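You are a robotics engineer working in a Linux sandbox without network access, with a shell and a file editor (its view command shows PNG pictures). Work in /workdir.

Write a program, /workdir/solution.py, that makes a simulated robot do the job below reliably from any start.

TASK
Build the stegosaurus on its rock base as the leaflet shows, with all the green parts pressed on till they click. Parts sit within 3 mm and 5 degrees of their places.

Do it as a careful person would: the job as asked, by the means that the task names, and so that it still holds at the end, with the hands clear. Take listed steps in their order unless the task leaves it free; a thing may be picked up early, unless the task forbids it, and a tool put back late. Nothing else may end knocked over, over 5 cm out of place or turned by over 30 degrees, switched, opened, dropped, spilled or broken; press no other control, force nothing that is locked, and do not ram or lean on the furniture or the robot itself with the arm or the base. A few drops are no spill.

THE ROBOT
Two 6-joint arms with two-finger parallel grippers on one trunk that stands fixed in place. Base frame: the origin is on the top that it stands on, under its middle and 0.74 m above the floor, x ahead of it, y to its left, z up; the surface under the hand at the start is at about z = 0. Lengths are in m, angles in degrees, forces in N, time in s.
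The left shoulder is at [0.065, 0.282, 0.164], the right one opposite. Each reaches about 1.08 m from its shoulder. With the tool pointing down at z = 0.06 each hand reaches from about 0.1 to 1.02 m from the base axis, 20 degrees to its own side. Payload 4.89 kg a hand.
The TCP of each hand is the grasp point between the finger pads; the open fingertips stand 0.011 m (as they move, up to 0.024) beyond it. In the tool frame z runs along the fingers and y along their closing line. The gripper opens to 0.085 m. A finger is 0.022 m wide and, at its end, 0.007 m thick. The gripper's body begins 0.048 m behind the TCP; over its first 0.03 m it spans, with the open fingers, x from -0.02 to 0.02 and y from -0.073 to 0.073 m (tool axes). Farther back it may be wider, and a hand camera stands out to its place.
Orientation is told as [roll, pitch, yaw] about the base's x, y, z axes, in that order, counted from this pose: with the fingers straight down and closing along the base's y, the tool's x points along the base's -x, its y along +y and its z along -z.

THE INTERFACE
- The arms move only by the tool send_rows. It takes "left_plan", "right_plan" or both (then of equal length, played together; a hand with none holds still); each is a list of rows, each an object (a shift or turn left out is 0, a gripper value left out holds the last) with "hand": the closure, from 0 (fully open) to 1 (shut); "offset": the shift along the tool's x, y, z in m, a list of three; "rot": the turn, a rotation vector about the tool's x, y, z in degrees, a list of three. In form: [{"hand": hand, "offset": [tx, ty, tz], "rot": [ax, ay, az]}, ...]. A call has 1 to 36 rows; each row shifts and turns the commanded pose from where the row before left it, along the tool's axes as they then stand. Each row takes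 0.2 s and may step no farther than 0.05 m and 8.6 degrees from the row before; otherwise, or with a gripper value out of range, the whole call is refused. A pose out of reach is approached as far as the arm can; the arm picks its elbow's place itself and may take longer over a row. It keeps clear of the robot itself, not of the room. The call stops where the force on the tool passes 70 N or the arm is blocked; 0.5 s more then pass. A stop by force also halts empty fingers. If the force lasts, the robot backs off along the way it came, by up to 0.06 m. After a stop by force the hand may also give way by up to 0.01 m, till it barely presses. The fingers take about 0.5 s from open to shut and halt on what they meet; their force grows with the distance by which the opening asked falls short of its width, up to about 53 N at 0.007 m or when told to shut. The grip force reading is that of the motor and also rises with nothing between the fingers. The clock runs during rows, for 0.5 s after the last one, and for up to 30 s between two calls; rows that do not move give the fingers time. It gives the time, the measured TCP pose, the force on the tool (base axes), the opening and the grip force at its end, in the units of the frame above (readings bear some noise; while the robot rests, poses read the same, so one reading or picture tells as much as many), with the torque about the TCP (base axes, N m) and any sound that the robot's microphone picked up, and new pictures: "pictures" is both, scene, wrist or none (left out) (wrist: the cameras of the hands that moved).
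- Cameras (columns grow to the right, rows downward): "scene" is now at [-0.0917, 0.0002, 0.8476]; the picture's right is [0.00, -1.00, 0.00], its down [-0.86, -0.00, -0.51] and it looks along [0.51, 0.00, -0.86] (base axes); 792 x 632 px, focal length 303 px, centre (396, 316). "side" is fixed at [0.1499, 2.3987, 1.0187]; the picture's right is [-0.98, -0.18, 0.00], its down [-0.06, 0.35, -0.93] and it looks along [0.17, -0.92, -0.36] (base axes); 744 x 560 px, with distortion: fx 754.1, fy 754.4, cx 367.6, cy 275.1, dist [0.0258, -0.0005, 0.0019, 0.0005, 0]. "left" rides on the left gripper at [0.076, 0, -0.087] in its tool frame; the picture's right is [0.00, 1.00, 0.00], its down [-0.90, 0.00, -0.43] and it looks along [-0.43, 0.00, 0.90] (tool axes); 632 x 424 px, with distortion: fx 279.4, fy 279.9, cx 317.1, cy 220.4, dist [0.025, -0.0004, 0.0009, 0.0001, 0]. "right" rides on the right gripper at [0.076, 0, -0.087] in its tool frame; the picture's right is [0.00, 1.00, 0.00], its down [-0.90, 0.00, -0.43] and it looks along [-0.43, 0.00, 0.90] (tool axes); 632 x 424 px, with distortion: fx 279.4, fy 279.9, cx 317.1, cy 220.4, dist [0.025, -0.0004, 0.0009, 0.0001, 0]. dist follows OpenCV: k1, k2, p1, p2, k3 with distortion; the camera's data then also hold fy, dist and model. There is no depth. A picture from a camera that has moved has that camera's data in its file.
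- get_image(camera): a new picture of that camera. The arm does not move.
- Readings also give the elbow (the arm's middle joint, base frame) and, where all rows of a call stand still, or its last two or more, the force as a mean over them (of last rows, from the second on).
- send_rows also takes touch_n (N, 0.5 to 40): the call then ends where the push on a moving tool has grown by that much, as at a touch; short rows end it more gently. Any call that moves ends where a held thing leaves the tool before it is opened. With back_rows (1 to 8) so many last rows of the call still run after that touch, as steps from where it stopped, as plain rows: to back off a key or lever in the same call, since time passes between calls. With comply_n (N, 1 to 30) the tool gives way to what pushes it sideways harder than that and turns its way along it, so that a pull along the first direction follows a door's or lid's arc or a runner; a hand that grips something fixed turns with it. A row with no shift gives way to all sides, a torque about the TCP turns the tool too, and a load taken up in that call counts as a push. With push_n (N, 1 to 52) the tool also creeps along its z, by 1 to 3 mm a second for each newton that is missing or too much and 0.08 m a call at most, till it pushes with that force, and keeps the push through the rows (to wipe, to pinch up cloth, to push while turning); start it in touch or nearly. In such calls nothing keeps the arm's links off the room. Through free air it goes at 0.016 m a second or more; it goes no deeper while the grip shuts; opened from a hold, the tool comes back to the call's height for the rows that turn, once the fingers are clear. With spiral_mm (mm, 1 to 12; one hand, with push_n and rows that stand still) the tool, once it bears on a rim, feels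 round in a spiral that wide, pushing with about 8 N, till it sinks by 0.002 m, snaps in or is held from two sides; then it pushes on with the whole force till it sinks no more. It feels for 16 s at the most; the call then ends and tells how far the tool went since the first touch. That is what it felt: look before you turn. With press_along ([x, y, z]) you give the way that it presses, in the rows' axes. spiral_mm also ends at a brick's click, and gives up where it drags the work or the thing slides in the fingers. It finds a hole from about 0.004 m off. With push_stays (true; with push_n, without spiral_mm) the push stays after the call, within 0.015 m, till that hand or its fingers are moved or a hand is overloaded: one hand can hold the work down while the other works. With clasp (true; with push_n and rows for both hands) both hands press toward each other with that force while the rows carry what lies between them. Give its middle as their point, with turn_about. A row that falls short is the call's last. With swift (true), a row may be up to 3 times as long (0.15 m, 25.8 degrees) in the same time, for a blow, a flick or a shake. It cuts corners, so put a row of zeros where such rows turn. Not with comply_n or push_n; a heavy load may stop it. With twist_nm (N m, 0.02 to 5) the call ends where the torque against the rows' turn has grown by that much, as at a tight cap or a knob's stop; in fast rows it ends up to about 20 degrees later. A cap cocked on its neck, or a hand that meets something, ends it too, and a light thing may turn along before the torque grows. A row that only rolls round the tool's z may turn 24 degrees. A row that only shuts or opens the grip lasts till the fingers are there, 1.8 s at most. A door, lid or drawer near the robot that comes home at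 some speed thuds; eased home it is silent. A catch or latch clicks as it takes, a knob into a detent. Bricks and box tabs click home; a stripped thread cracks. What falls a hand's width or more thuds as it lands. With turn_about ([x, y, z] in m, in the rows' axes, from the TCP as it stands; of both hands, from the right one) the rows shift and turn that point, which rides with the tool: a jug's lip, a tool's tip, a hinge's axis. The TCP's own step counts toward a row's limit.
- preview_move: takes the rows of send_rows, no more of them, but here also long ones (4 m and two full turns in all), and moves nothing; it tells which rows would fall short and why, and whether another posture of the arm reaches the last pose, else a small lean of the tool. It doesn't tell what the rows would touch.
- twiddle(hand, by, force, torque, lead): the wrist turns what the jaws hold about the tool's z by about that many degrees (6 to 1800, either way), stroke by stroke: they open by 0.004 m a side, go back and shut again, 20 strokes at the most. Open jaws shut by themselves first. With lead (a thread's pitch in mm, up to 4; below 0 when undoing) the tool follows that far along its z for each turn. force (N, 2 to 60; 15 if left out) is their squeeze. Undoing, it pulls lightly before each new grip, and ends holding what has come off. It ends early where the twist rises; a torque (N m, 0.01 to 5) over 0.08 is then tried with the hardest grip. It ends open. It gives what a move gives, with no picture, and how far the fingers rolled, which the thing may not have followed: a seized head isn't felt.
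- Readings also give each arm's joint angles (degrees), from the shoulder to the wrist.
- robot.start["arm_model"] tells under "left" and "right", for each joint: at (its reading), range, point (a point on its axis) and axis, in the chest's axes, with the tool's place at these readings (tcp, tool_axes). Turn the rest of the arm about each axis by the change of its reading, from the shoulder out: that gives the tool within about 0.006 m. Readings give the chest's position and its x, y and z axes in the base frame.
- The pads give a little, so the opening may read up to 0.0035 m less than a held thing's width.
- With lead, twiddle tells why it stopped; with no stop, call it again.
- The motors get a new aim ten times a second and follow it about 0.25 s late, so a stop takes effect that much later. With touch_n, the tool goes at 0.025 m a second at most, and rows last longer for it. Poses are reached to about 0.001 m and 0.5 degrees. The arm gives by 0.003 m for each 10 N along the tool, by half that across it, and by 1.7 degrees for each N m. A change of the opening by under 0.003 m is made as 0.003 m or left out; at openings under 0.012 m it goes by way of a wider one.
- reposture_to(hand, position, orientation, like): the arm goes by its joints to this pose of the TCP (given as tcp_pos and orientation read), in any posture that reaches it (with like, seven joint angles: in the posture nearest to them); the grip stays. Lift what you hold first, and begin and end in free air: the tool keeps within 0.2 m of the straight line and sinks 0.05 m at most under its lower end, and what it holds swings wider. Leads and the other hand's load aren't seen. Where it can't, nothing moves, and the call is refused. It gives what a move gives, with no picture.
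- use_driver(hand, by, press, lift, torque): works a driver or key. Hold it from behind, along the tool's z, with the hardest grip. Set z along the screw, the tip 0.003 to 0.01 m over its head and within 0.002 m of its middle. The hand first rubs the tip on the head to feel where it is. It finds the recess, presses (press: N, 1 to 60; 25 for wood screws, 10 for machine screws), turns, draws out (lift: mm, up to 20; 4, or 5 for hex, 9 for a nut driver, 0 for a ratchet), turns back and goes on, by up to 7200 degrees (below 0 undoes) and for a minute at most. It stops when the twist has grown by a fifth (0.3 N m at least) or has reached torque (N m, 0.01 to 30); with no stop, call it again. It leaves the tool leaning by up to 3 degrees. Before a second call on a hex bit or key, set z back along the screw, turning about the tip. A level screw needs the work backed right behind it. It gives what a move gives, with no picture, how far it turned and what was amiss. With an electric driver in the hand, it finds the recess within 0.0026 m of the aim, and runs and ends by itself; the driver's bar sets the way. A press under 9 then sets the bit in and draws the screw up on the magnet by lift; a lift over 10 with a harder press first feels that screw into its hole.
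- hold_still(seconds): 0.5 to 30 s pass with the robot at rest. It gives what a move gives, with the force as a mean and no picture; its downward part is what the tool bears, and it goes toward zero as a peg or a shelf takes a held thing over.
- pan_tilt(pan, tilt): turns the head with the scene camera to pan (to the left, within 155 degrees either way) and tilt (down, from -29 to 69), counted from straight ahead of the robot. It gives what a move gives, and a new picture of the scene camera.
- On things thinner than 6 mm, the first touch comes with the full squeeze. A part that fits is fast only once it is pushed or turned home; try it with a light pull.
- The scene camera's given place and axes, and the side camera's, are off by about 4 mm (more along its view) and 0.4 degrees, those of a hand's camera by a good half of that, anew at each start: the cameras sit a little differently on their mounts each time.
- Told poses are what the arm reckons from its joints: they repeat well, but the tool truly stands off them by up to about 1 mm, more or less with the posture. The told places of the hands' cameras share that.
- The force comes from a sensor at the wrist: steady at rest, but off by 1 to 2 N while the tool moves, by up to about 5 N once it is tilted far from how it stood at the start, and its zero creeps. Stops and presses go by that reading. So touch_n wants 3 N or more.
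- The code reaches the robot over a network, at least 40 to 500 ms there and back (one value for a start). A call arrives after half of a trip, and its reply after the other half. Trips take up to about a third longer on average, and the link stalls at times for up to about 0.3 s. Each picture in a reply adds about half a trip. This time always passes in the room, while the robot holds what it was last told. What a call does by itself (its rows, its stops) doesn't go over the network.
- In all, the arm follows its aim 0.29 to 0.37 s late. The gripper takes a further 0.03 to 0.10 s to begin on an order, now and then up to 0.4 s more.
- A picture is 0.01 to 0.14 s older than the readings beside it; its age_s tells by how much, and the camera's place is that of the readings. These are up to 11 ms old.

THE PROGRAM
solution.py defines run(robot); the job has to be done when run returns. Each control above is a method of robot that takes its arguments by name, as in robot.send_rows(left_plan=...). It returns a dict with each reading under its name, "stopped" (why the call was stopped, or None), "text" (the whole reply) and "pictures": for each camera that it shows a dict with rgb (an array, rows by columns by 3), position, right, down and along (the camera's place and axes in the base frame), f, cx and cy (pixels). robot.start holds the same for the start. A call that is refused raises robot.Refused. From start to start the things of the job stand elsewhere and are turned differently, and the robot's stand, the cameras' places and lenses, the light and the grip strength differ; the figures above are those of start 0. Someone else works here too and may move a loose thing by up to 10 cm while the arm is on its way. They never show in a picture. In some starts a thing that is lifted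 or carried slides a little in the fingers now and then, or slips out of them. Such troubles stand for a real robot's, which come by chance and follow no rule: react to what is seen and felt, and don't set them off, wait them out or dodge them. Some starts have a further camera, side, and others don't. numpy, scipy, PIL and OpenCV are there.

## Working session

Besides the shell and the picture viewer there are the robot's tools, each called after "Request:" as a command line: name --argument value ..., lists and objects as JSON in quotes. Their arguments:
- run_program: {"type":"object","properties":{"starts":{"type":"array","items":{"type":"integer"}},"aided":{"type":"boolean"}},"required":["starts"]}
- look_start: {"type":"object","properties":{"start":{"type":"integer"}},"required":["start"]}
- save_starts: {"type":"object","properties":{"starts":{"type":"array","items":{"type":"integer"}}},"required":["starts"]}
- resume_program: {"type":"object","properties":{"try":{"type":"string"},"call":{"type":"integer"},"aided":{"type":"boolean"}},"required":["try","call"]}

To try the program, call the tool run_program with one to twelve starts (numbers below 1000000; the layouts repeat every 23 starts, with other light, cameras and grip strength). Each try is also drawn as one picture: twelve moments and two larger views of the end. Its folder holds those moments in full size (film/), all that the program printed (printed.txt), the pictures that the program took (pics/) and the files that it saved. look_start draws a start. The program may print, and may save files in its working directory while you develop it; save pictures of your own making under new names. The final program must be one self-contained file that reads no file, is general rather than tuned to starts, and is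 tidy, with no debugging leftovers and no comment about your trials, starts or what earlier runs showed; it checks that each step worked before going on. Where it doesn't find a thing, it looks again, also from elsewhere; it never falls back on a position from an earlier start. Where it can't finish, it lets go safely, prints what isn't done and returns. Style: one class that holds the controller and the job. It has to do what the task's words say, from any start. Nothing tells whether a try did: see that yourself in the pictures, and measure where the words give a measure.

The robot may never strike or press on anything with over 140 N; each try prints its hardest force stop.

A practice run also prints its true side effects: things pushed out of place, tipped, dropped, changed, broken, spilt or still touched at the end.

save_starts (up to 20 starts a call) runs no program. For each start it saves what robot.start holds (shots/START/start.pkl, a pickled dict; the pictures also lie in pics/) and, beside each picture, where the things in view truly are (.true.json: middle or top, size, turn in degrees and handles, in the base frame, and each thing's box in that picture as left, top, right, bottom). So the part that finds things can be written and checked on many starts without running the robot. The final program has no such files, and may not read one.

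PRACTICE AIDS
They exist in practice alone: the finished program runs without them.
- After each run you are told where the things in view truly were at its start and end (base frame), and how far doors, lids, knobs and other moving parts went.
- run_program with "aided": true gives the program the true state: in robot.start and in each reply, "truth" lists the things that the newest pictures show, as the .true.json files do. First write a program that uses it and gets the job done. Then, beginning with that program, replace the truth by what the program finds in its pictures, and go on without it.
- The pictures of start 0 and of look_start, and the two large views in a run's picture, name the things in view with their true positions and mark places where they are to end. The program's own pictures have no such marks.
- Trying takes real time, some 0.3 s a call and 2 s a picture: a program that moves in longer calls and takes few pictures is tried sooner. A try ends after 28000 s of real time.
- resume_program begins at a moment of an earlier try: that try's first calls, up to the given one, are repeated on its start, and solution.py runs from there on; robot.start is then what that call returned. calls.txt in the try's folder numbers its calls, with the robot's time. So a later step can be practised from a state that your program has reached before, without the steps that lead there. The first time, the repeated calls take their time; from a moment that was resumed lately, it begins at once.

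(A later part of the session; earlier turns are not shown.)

```bash
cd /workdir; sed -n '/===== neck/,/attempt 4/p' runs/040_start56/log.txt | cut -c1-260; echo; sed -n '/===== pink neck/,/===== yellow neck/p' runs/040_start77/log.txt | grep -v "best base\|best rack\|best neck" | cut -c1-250
```

```text
[186 374] ===== neck
[190 382]   best back  0.72 [478.82 -59.76  74.74   0.09  -0.11  68.09] d [ 0.97 -0.22  0.74  0.09 -0.11 -0.94]
[192 387]    push left 8 [ 496.4  -16.1  127.9    0.1  -15.2 -111.8] F [-1.9, 2.0, 7.1] open 0.0
[193 389]    push left 25 [ 496.7  -16.2  127.8    0.2  -15.3 -111.9] F [-5.8, 3.8, 23.5] open 0.0
[195 393]   stock tail [389. 212.  88.] 0.90 r411; orange plate [463. 215.  80.] 0.94 r0; yellow plate [471. 264.  80.] 0.95 r0; yellow plate [531. 254.  80.] 0.89 r0; pink plate [480. 314.  80.] 0.94 r0; red plate [540. 303.  80.] 0.91 r0; orange plate [489. 
[196 393]   grasp (0, 49) gap 3.7
[197 396]   fit neck  0.44 [ 271.08 -247.54    0.59    0.01    0.19   64.98] d [-0.09 -0.03  0.17  0.    0.09  0.02] 
[197 396]   fit neck agree 0.02 [ 271.06 -247.54    0.59    0.01    0.19   64.96] d [-0.01  0.02 -0.    0.    0.   -0.02] 
neck, attempt 1: the neck is no longer where it was
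[208 417]   best back  0.75 [479.65 -60.18  75.01   0.13  -0.1   68.09] d [-0.07 -0.93  0.27  0.04  0.01  0.  ]
[210 422]    push left 8 [ 497.5  -16.1  127.8    0.   -15.2 -111.8] F [-1.5, 2.5, 7.1] open 0.0
[211 424]    push left 25 [ 497.8  -16.1  127.7    0.1  -15.3 -111.9] F [-6.0, 4.3, 25.6] open 0.0
[213 426]   stock tail [389. 212.  88.] 0.90 r411; orange plate [463. 215.  80.] 0.94 r0; yellow plate [471. 264.  80.] 0.95 r0; yellow plate [531. 254.  80.] 0.89 r0; pink plate [480. 314.  80.] 0.94 r0; red plate [540. 303.  80.] 0.91 r0; orange plate [489. 
[215 429]   stock tail [389. 212.  88.] 0.90 r411; orange plate [463. 215.  80.] 0.94 r0; yellow plate [471. 264.  80.] 0.95 r0; yellow plate [531. 254.  80.] 0.89 r0; pink plate [480. 314.  80.] 0.94 r0; red plate [540. 303.  80.] 0.91 r0; orange plate [489. 
[217 435]   stock tail [389. 212.  88.] 0.90 r411; orange plate [463. 215.  80.] 0.94 r0; yellow plate [471. 264.  80.] 0.95 r0; yellow plate [531. 254.  80.] 0.89 r0; pink plate [480. 314.  80.] 0.94 r0; red plate [540. 303.  80.] 0.91 r0; orange plate [489. 
[223 435]   grasp None None
neck, attempt 2: the neck cannot be taken as it stands
[230 451]   STANDUP
[237 465]   best base  0.77 [480.41 -58.16  -1.14  -0.59  -0.19  67.88] d [ 2.15  0.05 -1.14 -0.59 -0.19 -0.2 ]
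[237 465]   best rack  0.00 [510.28 308.24   0.     0.     0.    79.86] d [ 0.  0.  0.  0.  0. -0.]
[237 465]   STRAY neck [ 203.45 -299.32   14.33] 0.76 [ 217.12 -267.1     0.11    0.02    0.11   66.07] right mid [ 203.08 -298.75   13.68]
[237 465]   fit neck agree 0.81 [ 217.18 -267.11    0.33    0.04    0.11   66.13] d [ 0.02 -0.05  0.22  0.02  0.    0.05] 
[237 465]   fit neck agree 0.78 [ 217.16 -267.09    0.42    0.07    0.13   65.89] d [ 0.02 -0.03  0.31  0.05  0.02 -0.18] 
[237 465]   fit neck agree 0.86 [ 217.46 -267.36    0.      0.05    0.28   65.95] d [-0.09 -0.41 -0.11  0.03  0.18 -0.12] 
[243 465]   grasp None None
neck, attempt 3: the fingers cannot get at the neck
[495 598]   STANDUP
[502 612]   best base  0.73 [480.27 -57.53  -1.12  -0.71  -0.27  67.95] d [ 0.53  0.37  0.02 -0.12 -0.07  0.07]
[502 612]   best rack  0.00 [510.28 308.24   0.     0.     0.    79.86] d [ 0.  0.  0.  0.  0. -0.]
[502 612]   STRAY neck [ 203.07 -298.77   13.61] 0.77 [ 217.11 -266.95    0.08    0.01    0.08   66.1 ] right mid [ 203.08 -298.61   13.63]
[502 612]   fit neck agree 0.82 [ 217.2  -266.95    0.3     0.03    0.1    66.13] d [ 0.04 -0.09  0.22  0.03  0.02  0.02] 
[502 612]   fit neck agree 0.78 [ 217.13 -266.95    0.41    0.05    0.09   65.96] d [ 0.01 -0.02  0.34  0.04  0.   -0.14] 
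[502 612]   fit neck agree 0.85 [ 217.34 -267.2     0.02    0.03    0.22   66.08] d [-0.13 -0.32 -0.05  0.02  0.13 -0.02] 
[508 612]   grasp None None
neck, attempt 4: the fingers cannot get at the neck

[383 862] ===== pink neck plate
[385 866]   fit rack  0.75 [518.52 296.81   0.55  -0.17  -0.06  68.  ] d [ 0.09 -0.19  0.55 -0.17 -0.06 -0.01] 
[385 866]   fit rack  0.68 [518.08 296.89   0.55  -0.19  -0.12  67.81] d [-0.   -4.75  0.55 -0.19 -0.12 -0.2 ] 
[385 866]   fit rack  0.70 [519.77 296.62  -0.02   0.28   0.01  67.72] d [ 0.39  3.59 -0.02  0.28  0.01 -0.29] 
[385 866]   fit rack  0.37 [507.04 301.63   0.33  -0.02  -0.01  67.84] d [ 0.27  0.27  0.33 -0.02 -0.01 -0.17] 
[385 866]   fit rack  0.34 [528.95 292.79   0.23   0.13  -0.01  67.96] d [ 0.27  0.64  0.23  0.13 -0.01 -0.05] 
[385 866]   fit rack  0.57 [498.19 305.23   0.35  -0.02   0.03  67.87] d [ 0.29  1.82  0.35 -0.02  0.03 -0.14] 
[385 866]   fit rack  0.36 [536.45 289.8    0.19   0.11   0.01  68.11] d [0.3  0.57 0.19 0.11 0.01 0.1 ] 
[385 866]   fit rack  0.75 [518.53 296.79   0.56  -0.17  -0.06  68.  ] d [-4.92 -0.2   0.56 -0.17 -0.06 -0.01] 
[385 866]   fit rack  0.60 [517.84 296.88   0.49  -0.2   -0.19  67.71] d [-5.1  -4.53  0.49 -0.2  -0.19 -0.31] 
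[385 866]   fit rack  0.71 [519.85 296.58  -0.07   0.34  -0.01  67.82] d [-4.63  3.5  -0.07  0.34 -0.01 -0.19] 
[385 866]   fit rack  0.36 [506.97 301.67   0.3   -0.01   0.    67.83] d [-4.73  0.34  0.3  -0.01  0.   -0.18] 
[385 866]   fit rack  0.34 [528.58 292.94   0.21   0.12  -0.01  67.97] d [-4.73  1.04  0.21  0.12 -0.01 -0.04] 
[385 866]   fit rack  0.56 [498.17 305.29   0.35  -0.     0.05  67.89] d [-4.66  1.87  0.35 -0.    0.05 -0.12] 
[385 866]   fit rack  0.36 [536.45 289.82   0.2    0.12   0.03  68.1 ] d [-4.67  0.57  0.2   0.12  0.03  0.09] 
[385 866]   fit rack  0.68 [517.99 296.37   1.41  -0.11  -0.04  67.96] d [ 4.49  0.15  1.41 -0.11 -0.04 -0.05] 
[385 866]   fit rack  0.65 [517.35 296.12   2.4   -0.05   0.16  67.75] d [ 4.02 -4.36  2.4  -0.05  0.16 -0.26] 
[385 866]   fit rack  0.71 [519.76 296.6   -0.01   0.28   0.    67.72] d [ 5.36  3.58 -0.01  0.28  0.   -0.29] 
[385 866]   fit rack  0.27 [506.98 300.57   1.75  -0.    -0.02  67.88] d [ 4.26 -0.08  1.75 -0.   -0.02 -0.14] 
[385 866]   fit rack  0.19 [529.04 292.38   0.71   0.04  -0.    67.9 ] d [ 4.93  0.41  0.71  0.04 -0.   -0.11] 
[385 866]   fit rack  0.28 [497.14 304.66   1.68   0.01   0.02  67.95] d [ 4.37  2.58  1.68  0.01  0.02 -0.06] 
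[385 866]   fit rack  0.22 [536.33 289.59   0.54   0.08   0.01  68.06] d [5.07 0.6  0.54 0.08 0.01 0.05] 
[385 866]   fit rack  0.39 [523.18 308.58   1.03  -0.16  -0.24  68.17] d [ 0.75 -0.1   1.03 -0.16 -0.24  0.16] 
[385 866]   fit rack  0.22 [522.39 309.88   1.41  -0.18   0.1   67.15] d [ 1.66 -3.87  1.41 -0.18  0.1  -0.86] 
[385 866]   fit rack  0.47 [524.39 306.97  -1.26   0.2    0.15  67.78] d [-0.29  3.18 -1.26  0.2   0.15 -0.24] 
[385 866]   fit rack  0.06 [510.72 314.1   -0.1    0.01  -0.04  66.74] d [ 1.2   1.52 -0.1   0.01 -0.04 -1.27] 
[385 866]   fit rack  0.04 [533.13 304.18  -0.03   0.01  -0.    67.69] d [ 0.4   1.03 -0.03  0.01 -0.   -0.32] 
[385 866]   fit rack  0.12 [502.67 316.32  -0.01   0.    -0.    68.01] d [ 0.24  1.82 -0.01  0.   -0.    0.  ] 
[385 866]   fit rack  0.05 [541.   301.01  -0.     0.    -0.    68.14] d [ 0.41  0.54 -0.    0.   -0.    0.13] 
[385 866]   fit rack  0.38 [512.24 281.27   0.93  -0.12  -0.36  68.25] d [-4.67 -0.18  0.93 -0.12 -0.36  0.24] 
[385 866]   fit rack  0.05 [510.87 282.07   1.07  -0.13  -0.02  68.33] d [-4.44 -3.61  1.07 -0.13 -0.02  0.32] 
[385 866]   fit rack  0.50 [514.47 282.48  -1.3    0.19   0.05  67.87] d [-2.71  3.21 -1.3   0.19  0.05 -0.14] 
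[385 866]   fit rack  0.06 [498.83 288.11  -0.19  -0.01   0.02  67.03] d [-3.34  2.82 -0.19 -0.01  0.02 -0.98] 
[385 866]   fit rack  0.04 [522.37 278.16  -0.05   0.     0.01  67.93] d [-3.76  1.27 -0.05  0.    0.01 -0.08] 
[385 866]   fit rack  0.12 [491.94 290.05  -0.03   0.01   0.01  68.11] d [-4.12  1.94 -0.03  0.01  0.01  0.1 ] 
[385 866]   fit rack  0.05 [530.52 274.86  -0.02   0.     0.01  68.13] d [-3.76  0.47 -0.02  0.    0.01  0.11] 
[385 866]   fit rack  0.38 [526.49 317.12   1.24  -0.19  -0.16  68.11] d [ 1.91  0.03  1.24 -0.19 -0.16  0.1 ] 
[385 866]   fit rack  0.18 [524.45 315.26   1.29  -0.17   0.07  67.  ] d [-0.58 -3.77  1.29 -0.17  0.07 -1.01] 
[385 866]   fit rack  0.45 [525.95 310.73  -1.3    0.2    0.12  67.81] d [-4.22  3.14 -1.3   0.2   0.12 -0.2 ] 
[385 866]   fit rack  0.06 [514.56 319.58  -0.     0.    -0.    67.63] d [-0.28  0.01 -0.    0.   -0.   -0.39] 
[385 866]   fit rack  0.02 [536.69 312.27  -0.06   0.01   0.    67.65] d [ 1.23  0.76 -0.06  0.01  0.   -0.36] 
[385 866]   fit rack  0.12 [505.47 323.04  -0.01   0.     0.    67.96] d [-0.47  1.74 -0.01  0.    0.   -0.05] 
[385 866]   fit rack  0.05 [543.51 307.11   0.     0.     0.    68.11] d [-1.    0.5   0.    0.    0.    0.09] 
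[385 866]   fit rack  0.41 [508.81 273.5    1.26  -0.18  -0.22  68.12] d [-5.16  0.1   1.26 -0.18 -0.22  0.1 ] 
[385 866]   fit rack  0.08 [509.13 276.26   0.88  -0.12  -0.1   68.66] d [-2.48 -4.17  0.88 -0.12 -0.1   0.65] 
[385 866]   fit rack  0.51 [512.28 277.12  -1.28   0.18   0.07  67.85] d [-0.5   3.24 -1.28  0.18  0.07 -0.16] 
[385 866]   fit rack  0.07 [496.07 280.38  -0.06   0.01  -0.01  66.77] d [-3.55  2.48 -0.06  0.01 -0.01 -1.24] 
[385 866]   fit rack  0.01 [518.51 268.37  -0.06   0.01   0.01  67.88] d [-6.28  1.18 -0.06  0.01  0.01 -0.13] 
[385 866]   fit rack  0.14 [488.59 281.51  -0.04   0.     0.01  68.03] d [-5.3   1.84 -0.04  0.    0.01  0.02] 
[385 866]   fit rack  0.05 [526.8  265.52  -0.03   0.     0.01  68.1 ] d [-5.82  0.42 -0.03  0.    0.01  0.09] 
[386 866]   grasp (0, 19) gap 7.3
[388 873]   fit pink plate  0.88 [490.51 307.9    6.41   0.52   0.71  67.66] d [ 0.14 -0.13 -0.43  0.   -0.02  0.08] 
[388 873]   fit pink plate agree 0.84 [490.58 308.04   6.36   0.52   0.73  67.68] d [ 0.15 -0.01 -0.05 -0.    0.02  0.02] 
[391 878]   closed left w 5 open 5.2 off [ 0.62  0.51  0.49 -0.2   0.5  -0.34]
pink neck plate, attempt 1: the pink plate slipped out of the fingers
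[403 899]   STANDUP
[410 913]   STRAY pink plate [493.34 264.46 167.36] 0.75 [489.78 308.37  14.74  88.32   3.8  -99.12] left mid [475.32 310.67  15.16]
[410 913]   fit pink plate agree 0.78 [489.87 308.24  14.6   88.34   3.8  -99.1 ] d [ 0.13 -0.12 -0.11  0.01  0.02  0.  ] 
[410 913]   fit pink plate agree 0.88 [489.91 308.53  14.84  88.32   3.81 -99.01] d [-0.18  0.1  -0.1  -0.    0.11 -0.01] 
[410 913]   fit pink plate agree 0.79 [489.63 308.34  14.83  88.31   3.79 -99.17] d [ 0.05  0.1   0.15 -0.01 -0.05  0.02] 
[413 920]   PINCH left [489.78 308.37  14.74  88.32   3.8  -99.12] tool [495.43 305.88  38.28  -3.8   -0.   170.88] 8 hold [  0.    23.77  -5.27   0.   -88.32 -90.  ]
[417 933]   closed left w 8 open 8.0 off [ 0.    0.77 -0.37 -0.   -0.11 -0.11]
[418 934]   HANDOVER
[425 953]   fit pink plate  0.87 [558.95 130.47  89.91  44.85  -1.37   4.98] d [ 0.13  0.35 -0.47  0.99  2.66  4.51] 
[428 959]   closed right w 5 open 4.8 off [-0.6   0.29 -0.62  0.35  0.29  0.1 ]
[432 967]   handed
[432 967]   SETDOWN right
[437 982]   TEXT right stopped in row 11 (right hand): the force on the tool changed by as much as was asked; the commanded pose now lies on the row's line, as far along as the tool got
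[438 984]    push right 1 [  80.22 -149.26  -98.1    -0.14    0.29  -15.57] F [-0.1, -0.2, 0.2] open 4.8
[440 988]   set [560.21 119.76   0.39  -0.14   0.29  90.3 ]
[449 1007]   STRAY pink plate [560.17 119.83  15.04] 0.84 [560.28 119.8    0.94   0.13  -0.62 -88.85] left mid [560.24 119.96  15.59]
[449 1007]   fit pink plate agree 0.70 [560.33 119.79   0.92   0.12  -0.63 -88.83] d [ 0.02  0.05 -0.01 -0.01 -0.01  0.02] 
[449 1007]   fit pink plate agree 0.91 [560.27 119.77   0.97   0.09  -0.63 -88.91] d [ 0.03 -0.01  0.03 -0.04 -0.01 -0.06] 
[449 1007]   fit pink plate agree 0.87 [560.27 119.86   0.96   0.16  -0.62 -88.84] d [-0.05 -0.    0.02  0.03  0.    0.01] 
[450 1007]   grasp (0, 19) gap 28.0
[451 1007]   grasp (0, 19) gap 28.0
[453 1014]   fit pink plate  0.90 [560.09 119.98   1.15   0.06   0.04  90.97] d [ 0.18  0.19  0.21  0.06  0.04 -0.18] 
[453 1014]   fit pink plate agree 0.89 [560.08 120.04   1.13   0.06   0.05  90.99] d [ 0.07  0.01 -0.01  0.    0.01  0.03] 
[456 1019]   closed left w 5 open 4.8 off [ 0.01 -0.2   0.03 -0.2   0.   -0.03]
pink neck plate, attempt 2: the pink plate slipped out of the fingers
[467 1033]   STANDUP
[474 1048]   STRAY pink plate [493.13 186.27  86.  ] 0.00 [493.19 186.18  71.35  -0.24   0.34  90.97] left mid [493.13 186.27  86.  ]
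[481 1066]   STRAY pink plate [564.27 120.08  10.  ] 0.84 [559.97 119.91   1.25   0.03  -0.25 -88.42] left mid [559.96 119.98  15.9 ]
[481 1066]   fit pink plate agree 0.62 [560.03 119.85   1.24  -0.    -0.26 -88.45] d [ 0.07  0.06 -0.02 -0.03 -0.01 -0.03] 
[481 1066]   fit pink plate agree 0.89 [559.98 119.89   1.27   0.02  -0.24 -88.46] d [ 0.03  0.01  0.02 -0.01  0.01 -0.03] 
[481 1066]   fit pink plate agree 0.89 [559.96 119.96   1.26   0.05  -0.27 -88.42] d [-0.04 -0.01  0.01  0.03 -0.01  0.  ] 
[482 1066]   grasp (0, 19) gap 27.7
[483 1066]   grasp (0, 19) gap 27.7
[485 1074]   fit pink plate  0.88 [559.8  120.05   1.56   0.01  -0.03  91.48] d [ 0.14  0.17  0.3   0.01 -0.03 -0.1 ] 
[485 1074]   fit pink plate agree 0.87 [559.78 120.12   1.53   0.    -0.02  91.48] d [ 0.07  0.02 -0.03 -0.01  0.   -0.01] 
[488 1079]   closed left w 5 open 4.8 off [-0.15  0.09  0.25  0.3  -0.1  -0.32]
pink neck plate, attempt 3: the pink plate slipped out of the fingers
[496 1090]   STANDUP
[503 1105]   STRAY pink plate [559.6  120.34  30.91] 0.84 [559.87 142.91  18.56 180.   -53.99  91.36] left mid [559.58 154.76   9.95]
[503 1105]   fit pink plate agree 0.90 [ 559.9   142.79   18.5  -179.99  -53.98   91.33] d [-0.12  0.03 -0.06 -0.01 -0.01  0.02] 
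[503 1105]   fit pink plate agree 0.86 [ 560.01  142.84   18.63 -179.99  -53.98   91.28] d [ 0.    0.14 -0.1  -0.05 -0.01  0.05] 
[503 1105]   fit pink plate agree 0.85 [559.76 142.96  18.64 179.93 -53.99  91.47] d [ 0.09 -0.11 -0.01  0.02  0.01 -0.07] 
[506 1112]   PINCH left [559.87 142.91  18.56 180.   -53.99  91.36] tool [559.78 146.37  25.31   0.     0.   -88.64] 5 hold [  7.49   0.    -1.17 180.    53.99 180.  ]
[510 1121]   closed left w 5 open 4.8 off [ 0.94 -0.46 -0.89  0.2   0.3   0.16]
[511 1123]   HANDOVER
[517 1136]   fit pink plate  0.79 [559.96 135.58  97.44  -2.81 -80.05  94.43] d [-0.68  0.15 -1.3   1.82  0.23  0.93] 
[520 1142]   closed right w 5 open 4.0 off [-1.   -0.13 -0.18 -0.29  0.04  0.18]
[524 1151]   handed
[524 1151]   SETDOWN right
pink neck plate, attempt 4: the pink plate slipped out of the fingers
[534 1165]   STANDUP
[541 1180]   STRAY pink plate [530.09  89.7   56.26] 0.69 [488.63 149.36   4.91 -94.02  -5.55  73.49] left mid [474.64 153.61   3.89]
[541 1180]   fit pink plate agree 0.67 [488.72 149.13   4.73 -94.01  -5.55  73.42] d [-0.21  0.17 -0.15  0.    0.07  0.  ] 
[541 1180]   fit pink plate agree 0.86 [488.67 149.52   4.87 -94.02  -5.57  73.47] d [ 0.16  0.06  0.01 -0.01  0.02 -0.02] 
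[541 1180]   fit pink plate agree 0.65 [488.52 149.35   4.83 -94.03  -5.54  73.55] d [-0.05  0.07  0.11 -0.01 -0.06  0.  ] 
[544 1190]   PINCH left [488.63 149.36   4.91 -94.02  -5.55  73.49] tool [ 472.66  152.53   26.56    4.     -0.   -106.9 ] 29 hold [   0.6   -22.77   14.65  -90.      0.   -174.44]
[550 1206]   closed left w 29 open 36.9 off [  0.14  -0.08 -49.87  -0.    -0.19  -0.11]
pink neck plate, attempt 5: the fingers did not get hold of the pink plate
[556 1215]   STANDUP
[563 1230]   STRAY pink plate [474.64 153.61   3.89] 0.77 [509.78 144.     3.66 -87.86 -20.89  73.08] left mid [495.72 148.08   4.17]
[563 1230]   fit pink plate agree 0.90 [509.92 144.07   3.64 -87.86 -20.89  73.01] d [ 0.09  0.06 -0.11 -0.02  0.06  0.  ] 
[563 1230]   fit pink plate agree 0.72 [509.73 143.98   3.57 -87.85 -20.88  73.07] d [-0.07  0.08  0.04  0.01  0.    0.02] 
[563 1230]   fit pink plate agree 0.70 [509.68 144.01   3.68 -87.86 -20.89  73.1 ] d [-0.02 -0.02  0.1   0.01 -0.03  0.  ] 
[566 1238]   PINCH left [509.78 144.     3.66 -87.86 -20.89  73.08] tool [497.1  150.17  25.44   2.    -0.    73.84] 29 hold [  9.83 -19.02  14.65  90.     0.    20.9 ]
[569 1246]   TEXT left stopped in row 5 (left hand): the force on the tool changed by as much as was asked; the commanded pose now lies on the row's line, as far along as the tool got
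[570 1248]   closed left w 29 open 37.2 off [ -2.3    1.44 -49.14  -0.2   -0.01   0.24]
pink neck plate, attempt 6: the fingers did not get hold of the pink plate
[576 1256]   STANDUP
[583 1272]   STRAY pink plate [495.72 148.08   4.17] 0.75 [ 509.51  143.29    3.09   88.27    5.33 -108.08] left mid [495.58 147.79   3.53]
[583 1272]   fit pink plate agree 0.72 [ 509.66  143.36    3.13   88.28    5.33 -108.01] d [-0.12  0.03 -0.12  0.01  0.06  0.  ] 
[583 1272]   fit pink plate agree 0.89 [ 509.48  143.22    2.97   88.27    5.34 -108.04] d [ 0.08 -0.11  0.    0.    0.03 -0.01] 
[583 1272]   fit pink plate agree 0.67 [ 509.43  143.31    3.08   88.27    5.32 -108.09] d [ 0.   -0.02  0.09  0.   -0.02  0.01] 
[586 1282]   PINCH left [ 509.51  143.29    3.09   88.27    5.33 -108.08] tool [494.48 142.25  25.54   1.72  -0.    72.08] 29 hold [   3.54   22.45   14.65   90.     -0.   -174.66]
[590 1294]   TEXT left stopped in row 2 (left hand): the force on the tool passed its limit at 83 N (the readings are from after the stop); the commanded pose is now the measured one
[590 1294]   closed left w 29 open 0.0 off [ 0.2  -0.1  -2.96 -0.08  0.1  -0.01]
pink neck plate, attempt 7: stopped in row 2 (left hand): the force on the tool passed its limit at 83 N (the readings are from after the stop); the commanded pose is now the measured one
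[594 1298]   TEXT left stopped in row 2 (left hand): the held thing left the tool; the commanded pose is now the measured one
pink neck plate, attempt 8: stopped in row 2 (left hand): the held thing left the tool; the commanded pose is now the measured one
[600 1306]   STANDUP
[607 1321]   STRAY pink plate [495.58 147.79   3.53] 0.76 [494.41 135.69   3.53 -88.02 -15.99  40.06] left mid [484.88 146.8    4.02]
[607 1321]   fit pink plate agree 0.73 [494.4  135.75   3.41 -88.04 -15.99  40.03] d [ 0.    0.12  0.05 -0.03  0.03 -0.  ] 
[607 1321]   fit pink plate agree 0.85 [494.47 135.7    3.43 -88.03 -15.99  39.99] d [ 0.03  0.11 -0.03 -0.03  0.07 -0.  ] 
[607 1321]   fit pink plate agree 0.73 [494.49 135.59   3.53 -88.   -15.99  40.12] d [ 0.   -0.   -0.13  0.03 -0.06 -0.  ] 
[610 1329]   PINCH left [494.41 135.69   3.53 -88.02 -15.99  40.06] tool [ 481.08  142.61   25.39   -1.9     0.   -139.4 ] 29 hold [   0.5   -22.11   14.65  -90.      0.   -164.  ]
[613 1339]   TEXT left stopped in row 6 (left hand): the force on the tool changed by as much as was asked; the commanded pose now lies on the row's line, as far along as the tool got
[614 1341]   closed left w 29 open 37.2 off [ -0.11   1.37 -51.38  -0.2   -0.2   -0.09]
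pink neck plate, attempt 9: the fingers did not get hold of the pink plate
[620 1350]   STANDUP
[627 1366]   STRAY pink plate [484.88 146.8    4.02] 0.71 [ 494.56  135.94    4.09   89.24   19.71 -138.8 ] left mid [484.87 146.92   4.27]
[627 1366]   fit pink plate agree 0.72 [ 494.62  135.95    3.97   89.25   19.7  -138.91] d [-0.   -0.13 -0.03  0.04 -0.1   0.01] 
[627 1366]   fit pink plate agree 0.74 [ 494.44  135.88    3.92   89.25   19.71 -138.92] d [ 0.18 -0.12  0.03  0.04 -0.11 -0.01] 
[627 1366]   fit pink plate agree 0.71 [ 494.35  136.02    4.08   89.23   19.7  -138.72] d [ 0.1   0.02  0.2  -0.03  0.07  0.  ] 
[630 1376]   PINCH left [ 494.56  135.94    4.09   89.24   19.71 -138.8 ] tool [482.81 144.72  27.19   0.76  20.    41.71] 29 hold [  -4.91   22.59   14.65   90.      0.   -140.29]
[634 1385]   closed left w 29 open 30.0 off [-0.11 -0.08  0.17  0.22 -0.1  -0.18]
[635 1387]   SETDOWN left
[639 1394]   TEXT left stopped in row 11 (left hand): the force on the tool changed by as much as was asked; the commanded pose now lies on the row's line, as far along as the tool got
[640 1396]    push left 1 [298.63 -40.04 -91.38  89.58  39.41 163.58] F [0.0, 1.0, 0.0] open 30.0
[642 1400]   set [395.41 299.96   7.11  89.58  39.41 -90.54]
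[649 1412]   STRAY pink plate [380.76 300.03   7.19] 0.76 [395.33 299.8    2.6  -89.97   0.    86.56] left mid [380.71 300.68   2.6 ]
[649 1412]   fit pink plate agree 0.76 [395.33 299.89   2.66 -89.95  -0.    86.51] d [ 0.08 -0.07  0.    0.01  0.04 -0.01] 
[649 1412]   fit pink plate agree 0.77 [395.5  299.66   2.57 -89.95   0.    86.54] d [-0.13  0.02 -0.18  0.01  0.02  0.  ] 
[649 1412]   fit pink plate agree 0.83 [395.23 299.86   2.64 -89.94   0.01  86.68] d [ 0.05 -0.05  0.1   0.03 -0.13  0.01] 
[652 1419]   PINCH left [395.33 299.8    2.6  -89.97   0.    86.56] tool [402.06 299.4   25.4   -0.     0.    -3.44] 8 hold [  0.   -22.8   -6.73  -0.    89.97 -90.  ]
[656 1428]   closed left w 8 open 8.0 off [-0.47 -0.47 -0.6  -0.   -0.   -0.04]
[657 1430]   HANDOVER
[663 1440]   fit pink plate  0.91 [560.37 130.89  88.49 -45.1    1.63 177.47] d [-0.67 -0.08 -0.48  0.08  3.26 -0.48] 
[666 1446]   closed right w 5 open 4.8 off [ 0.29 -0.03 -0.42  0.01 -0.31  0.07]
[670 1455]   handed
[670 1455]   SETDOWN right
[674 1463]   TEXT right stopped in row 11 (right hand): the force on the tool changed by as much as was asked; the commanded pose now lies on the row's line, as far along as the tool got
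[675 1466]    push right 1 [  22.23 -133.1   -98.53    0.2    -0.01  -15.71] F [-1.2, 0.1, 3.2] open 4.8
[677 1469]   set [560.52  59.56  -0.04   0.2   -0.01  90.16]
[686 1488]   STRAY pink plate [560.58  59.56  14.61] 0.86 [560.86  59.56   1.11  -0.14   0.71  90.4 ] left mid [560.82  59.74  15.76]
[686 1488]   fit pink plate agree 0.70 [560.83  59.56   1.12  -0.16   0.71  90.39] d [ 0.01  0.03  0.01 -0.01  0.   -0.01] 
[686 1488]   fit pink plate agree 0.94 [560.86  59.52   1.11  -0.14   0.72  90.37] d [-0.03 -0.    0.    0.01  0.01 -0.02] 
[686 1488]   fit pink plate agree 0.88 [560.87  59.61   1.1   -0.15   0.69  90.44] d [ 0.06 -0.01 -0.01 -0.   -0.02  0.04] 
[687 1488]   grasp (0, 19) gap 43.1
[688 1488]   grasp (0, 19) gap 43.1
[690 1495]   fit pink plate  0.88 [560.64  59.8    1.49  -0.02   0.07  90.03] d [ 0.24  0.22  0.38 -0.02  0.07 -0.37] 
[690 1495]   fit pink plate agree 0.85 [560.63  59.91   1.46  -0.04   0.08  89.99] d [ 0.11  0.02 -0.03 -0.02  0.   -0.03] 
[693 1500]   closed left w 5 open 4.8 off [ 0.69 -0.54 -0.22  0.3   0.2   0.23]
[706 1524]   fit pink plate held 0.09 [ -0.7    0.75  38.41 179.68  -0.45  -0.21] d [ 0.13 -0.   -0.01 -0.    0.17 -0.01] 
[706 1524]   best pink plate held 0.86 [ -0.3    0.26  45.3  179.29  -1.43  -0.56] d [ 0.46  0.52 -6.88 -0.4   0.98  0.35]
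[709 1534]    push left 6 [-0.57 -0.08  1.35 -0.32  0.42 -0.18] F [-1.2, 2.8, 2.5] open 3.6
[710 1536]    push left 1 [-0.38 -0.14  1.35 -0.32  0.42 -0.18] F [-0.5, 2.0, 2.5] open 3.6
[713 1541]   fit pink plate  0.81 [ 479.02 -142.29   84.44    0.07    0.02  104.64] d [-0.73 -0.06  0.44  0.07  0.02 -1.63] 
[713 1541] ===== yellow neck plate
```

View /workdir/runs/040_start56/film.png

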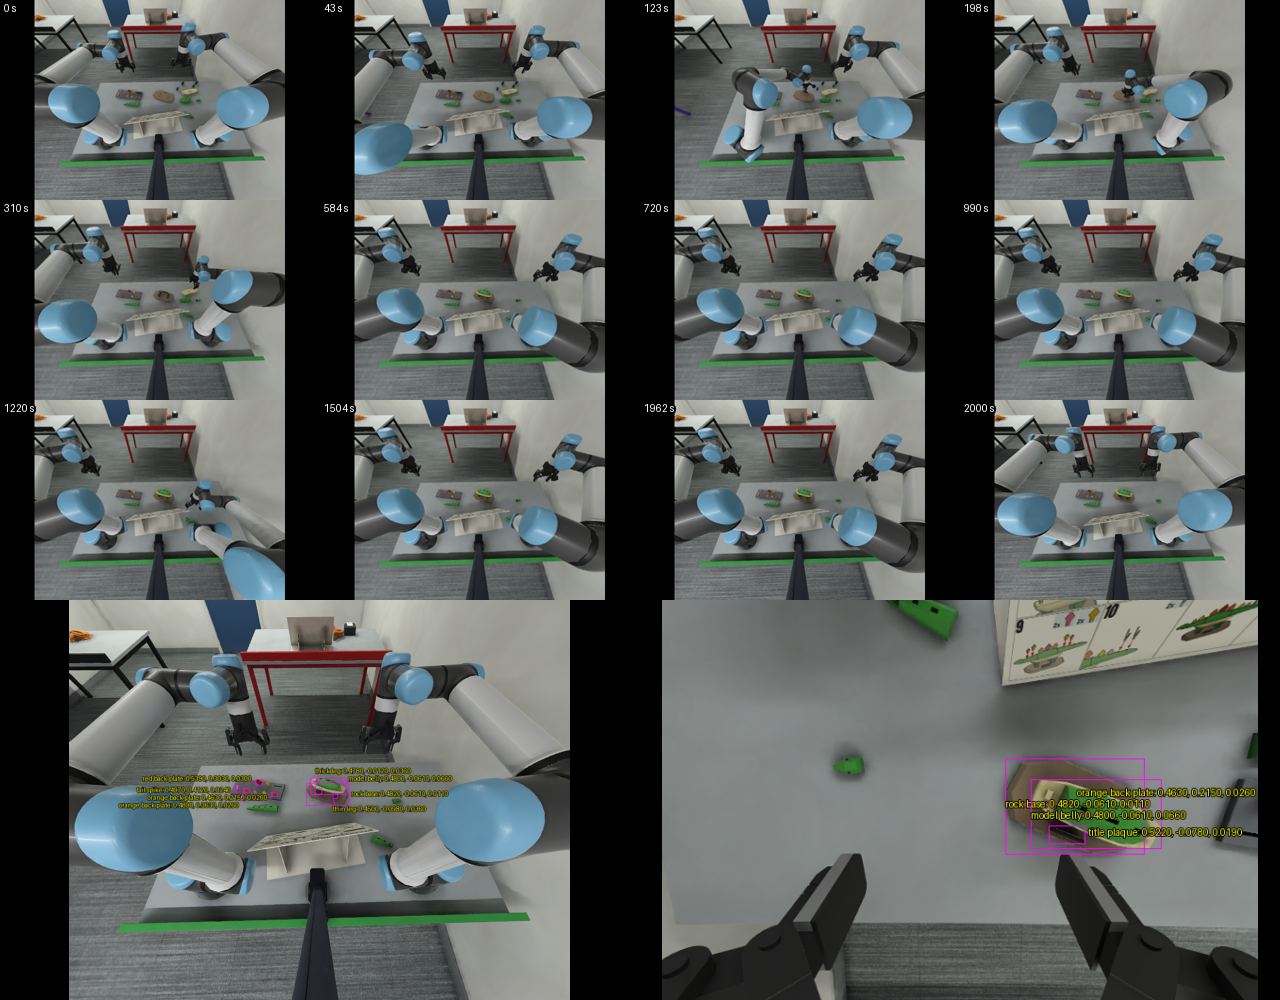

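```bash
cd /workdir; ls; ls dev; wc -l dev/core.py
```

```text
dev
pics
runs
shots
solution.py
start0
arm.py
ba.py
bench.py
core.py
core_v1.py
core_v2.py
core_v3.py
core_v4.py
core_v5.py
core_v6.py
core_v7.py
core_v8.py
core_v9.py
crop.py
exp.py
exp2.py
exp_drops.py
exp_rec.py
exp_trial.py
exp_whole.py
fit1.py
fit2.py
fit3.py
fit4.py
hdr.py
leaf.pkl
leaf.py
lib0.py
lib1.py
mk.sh
models.py
mont.py
off.py
rackbench.py
show.py
show.sh
stat.py
state.pkl
stray.py
sv.py
tail.py
1946 dev/core.py
```

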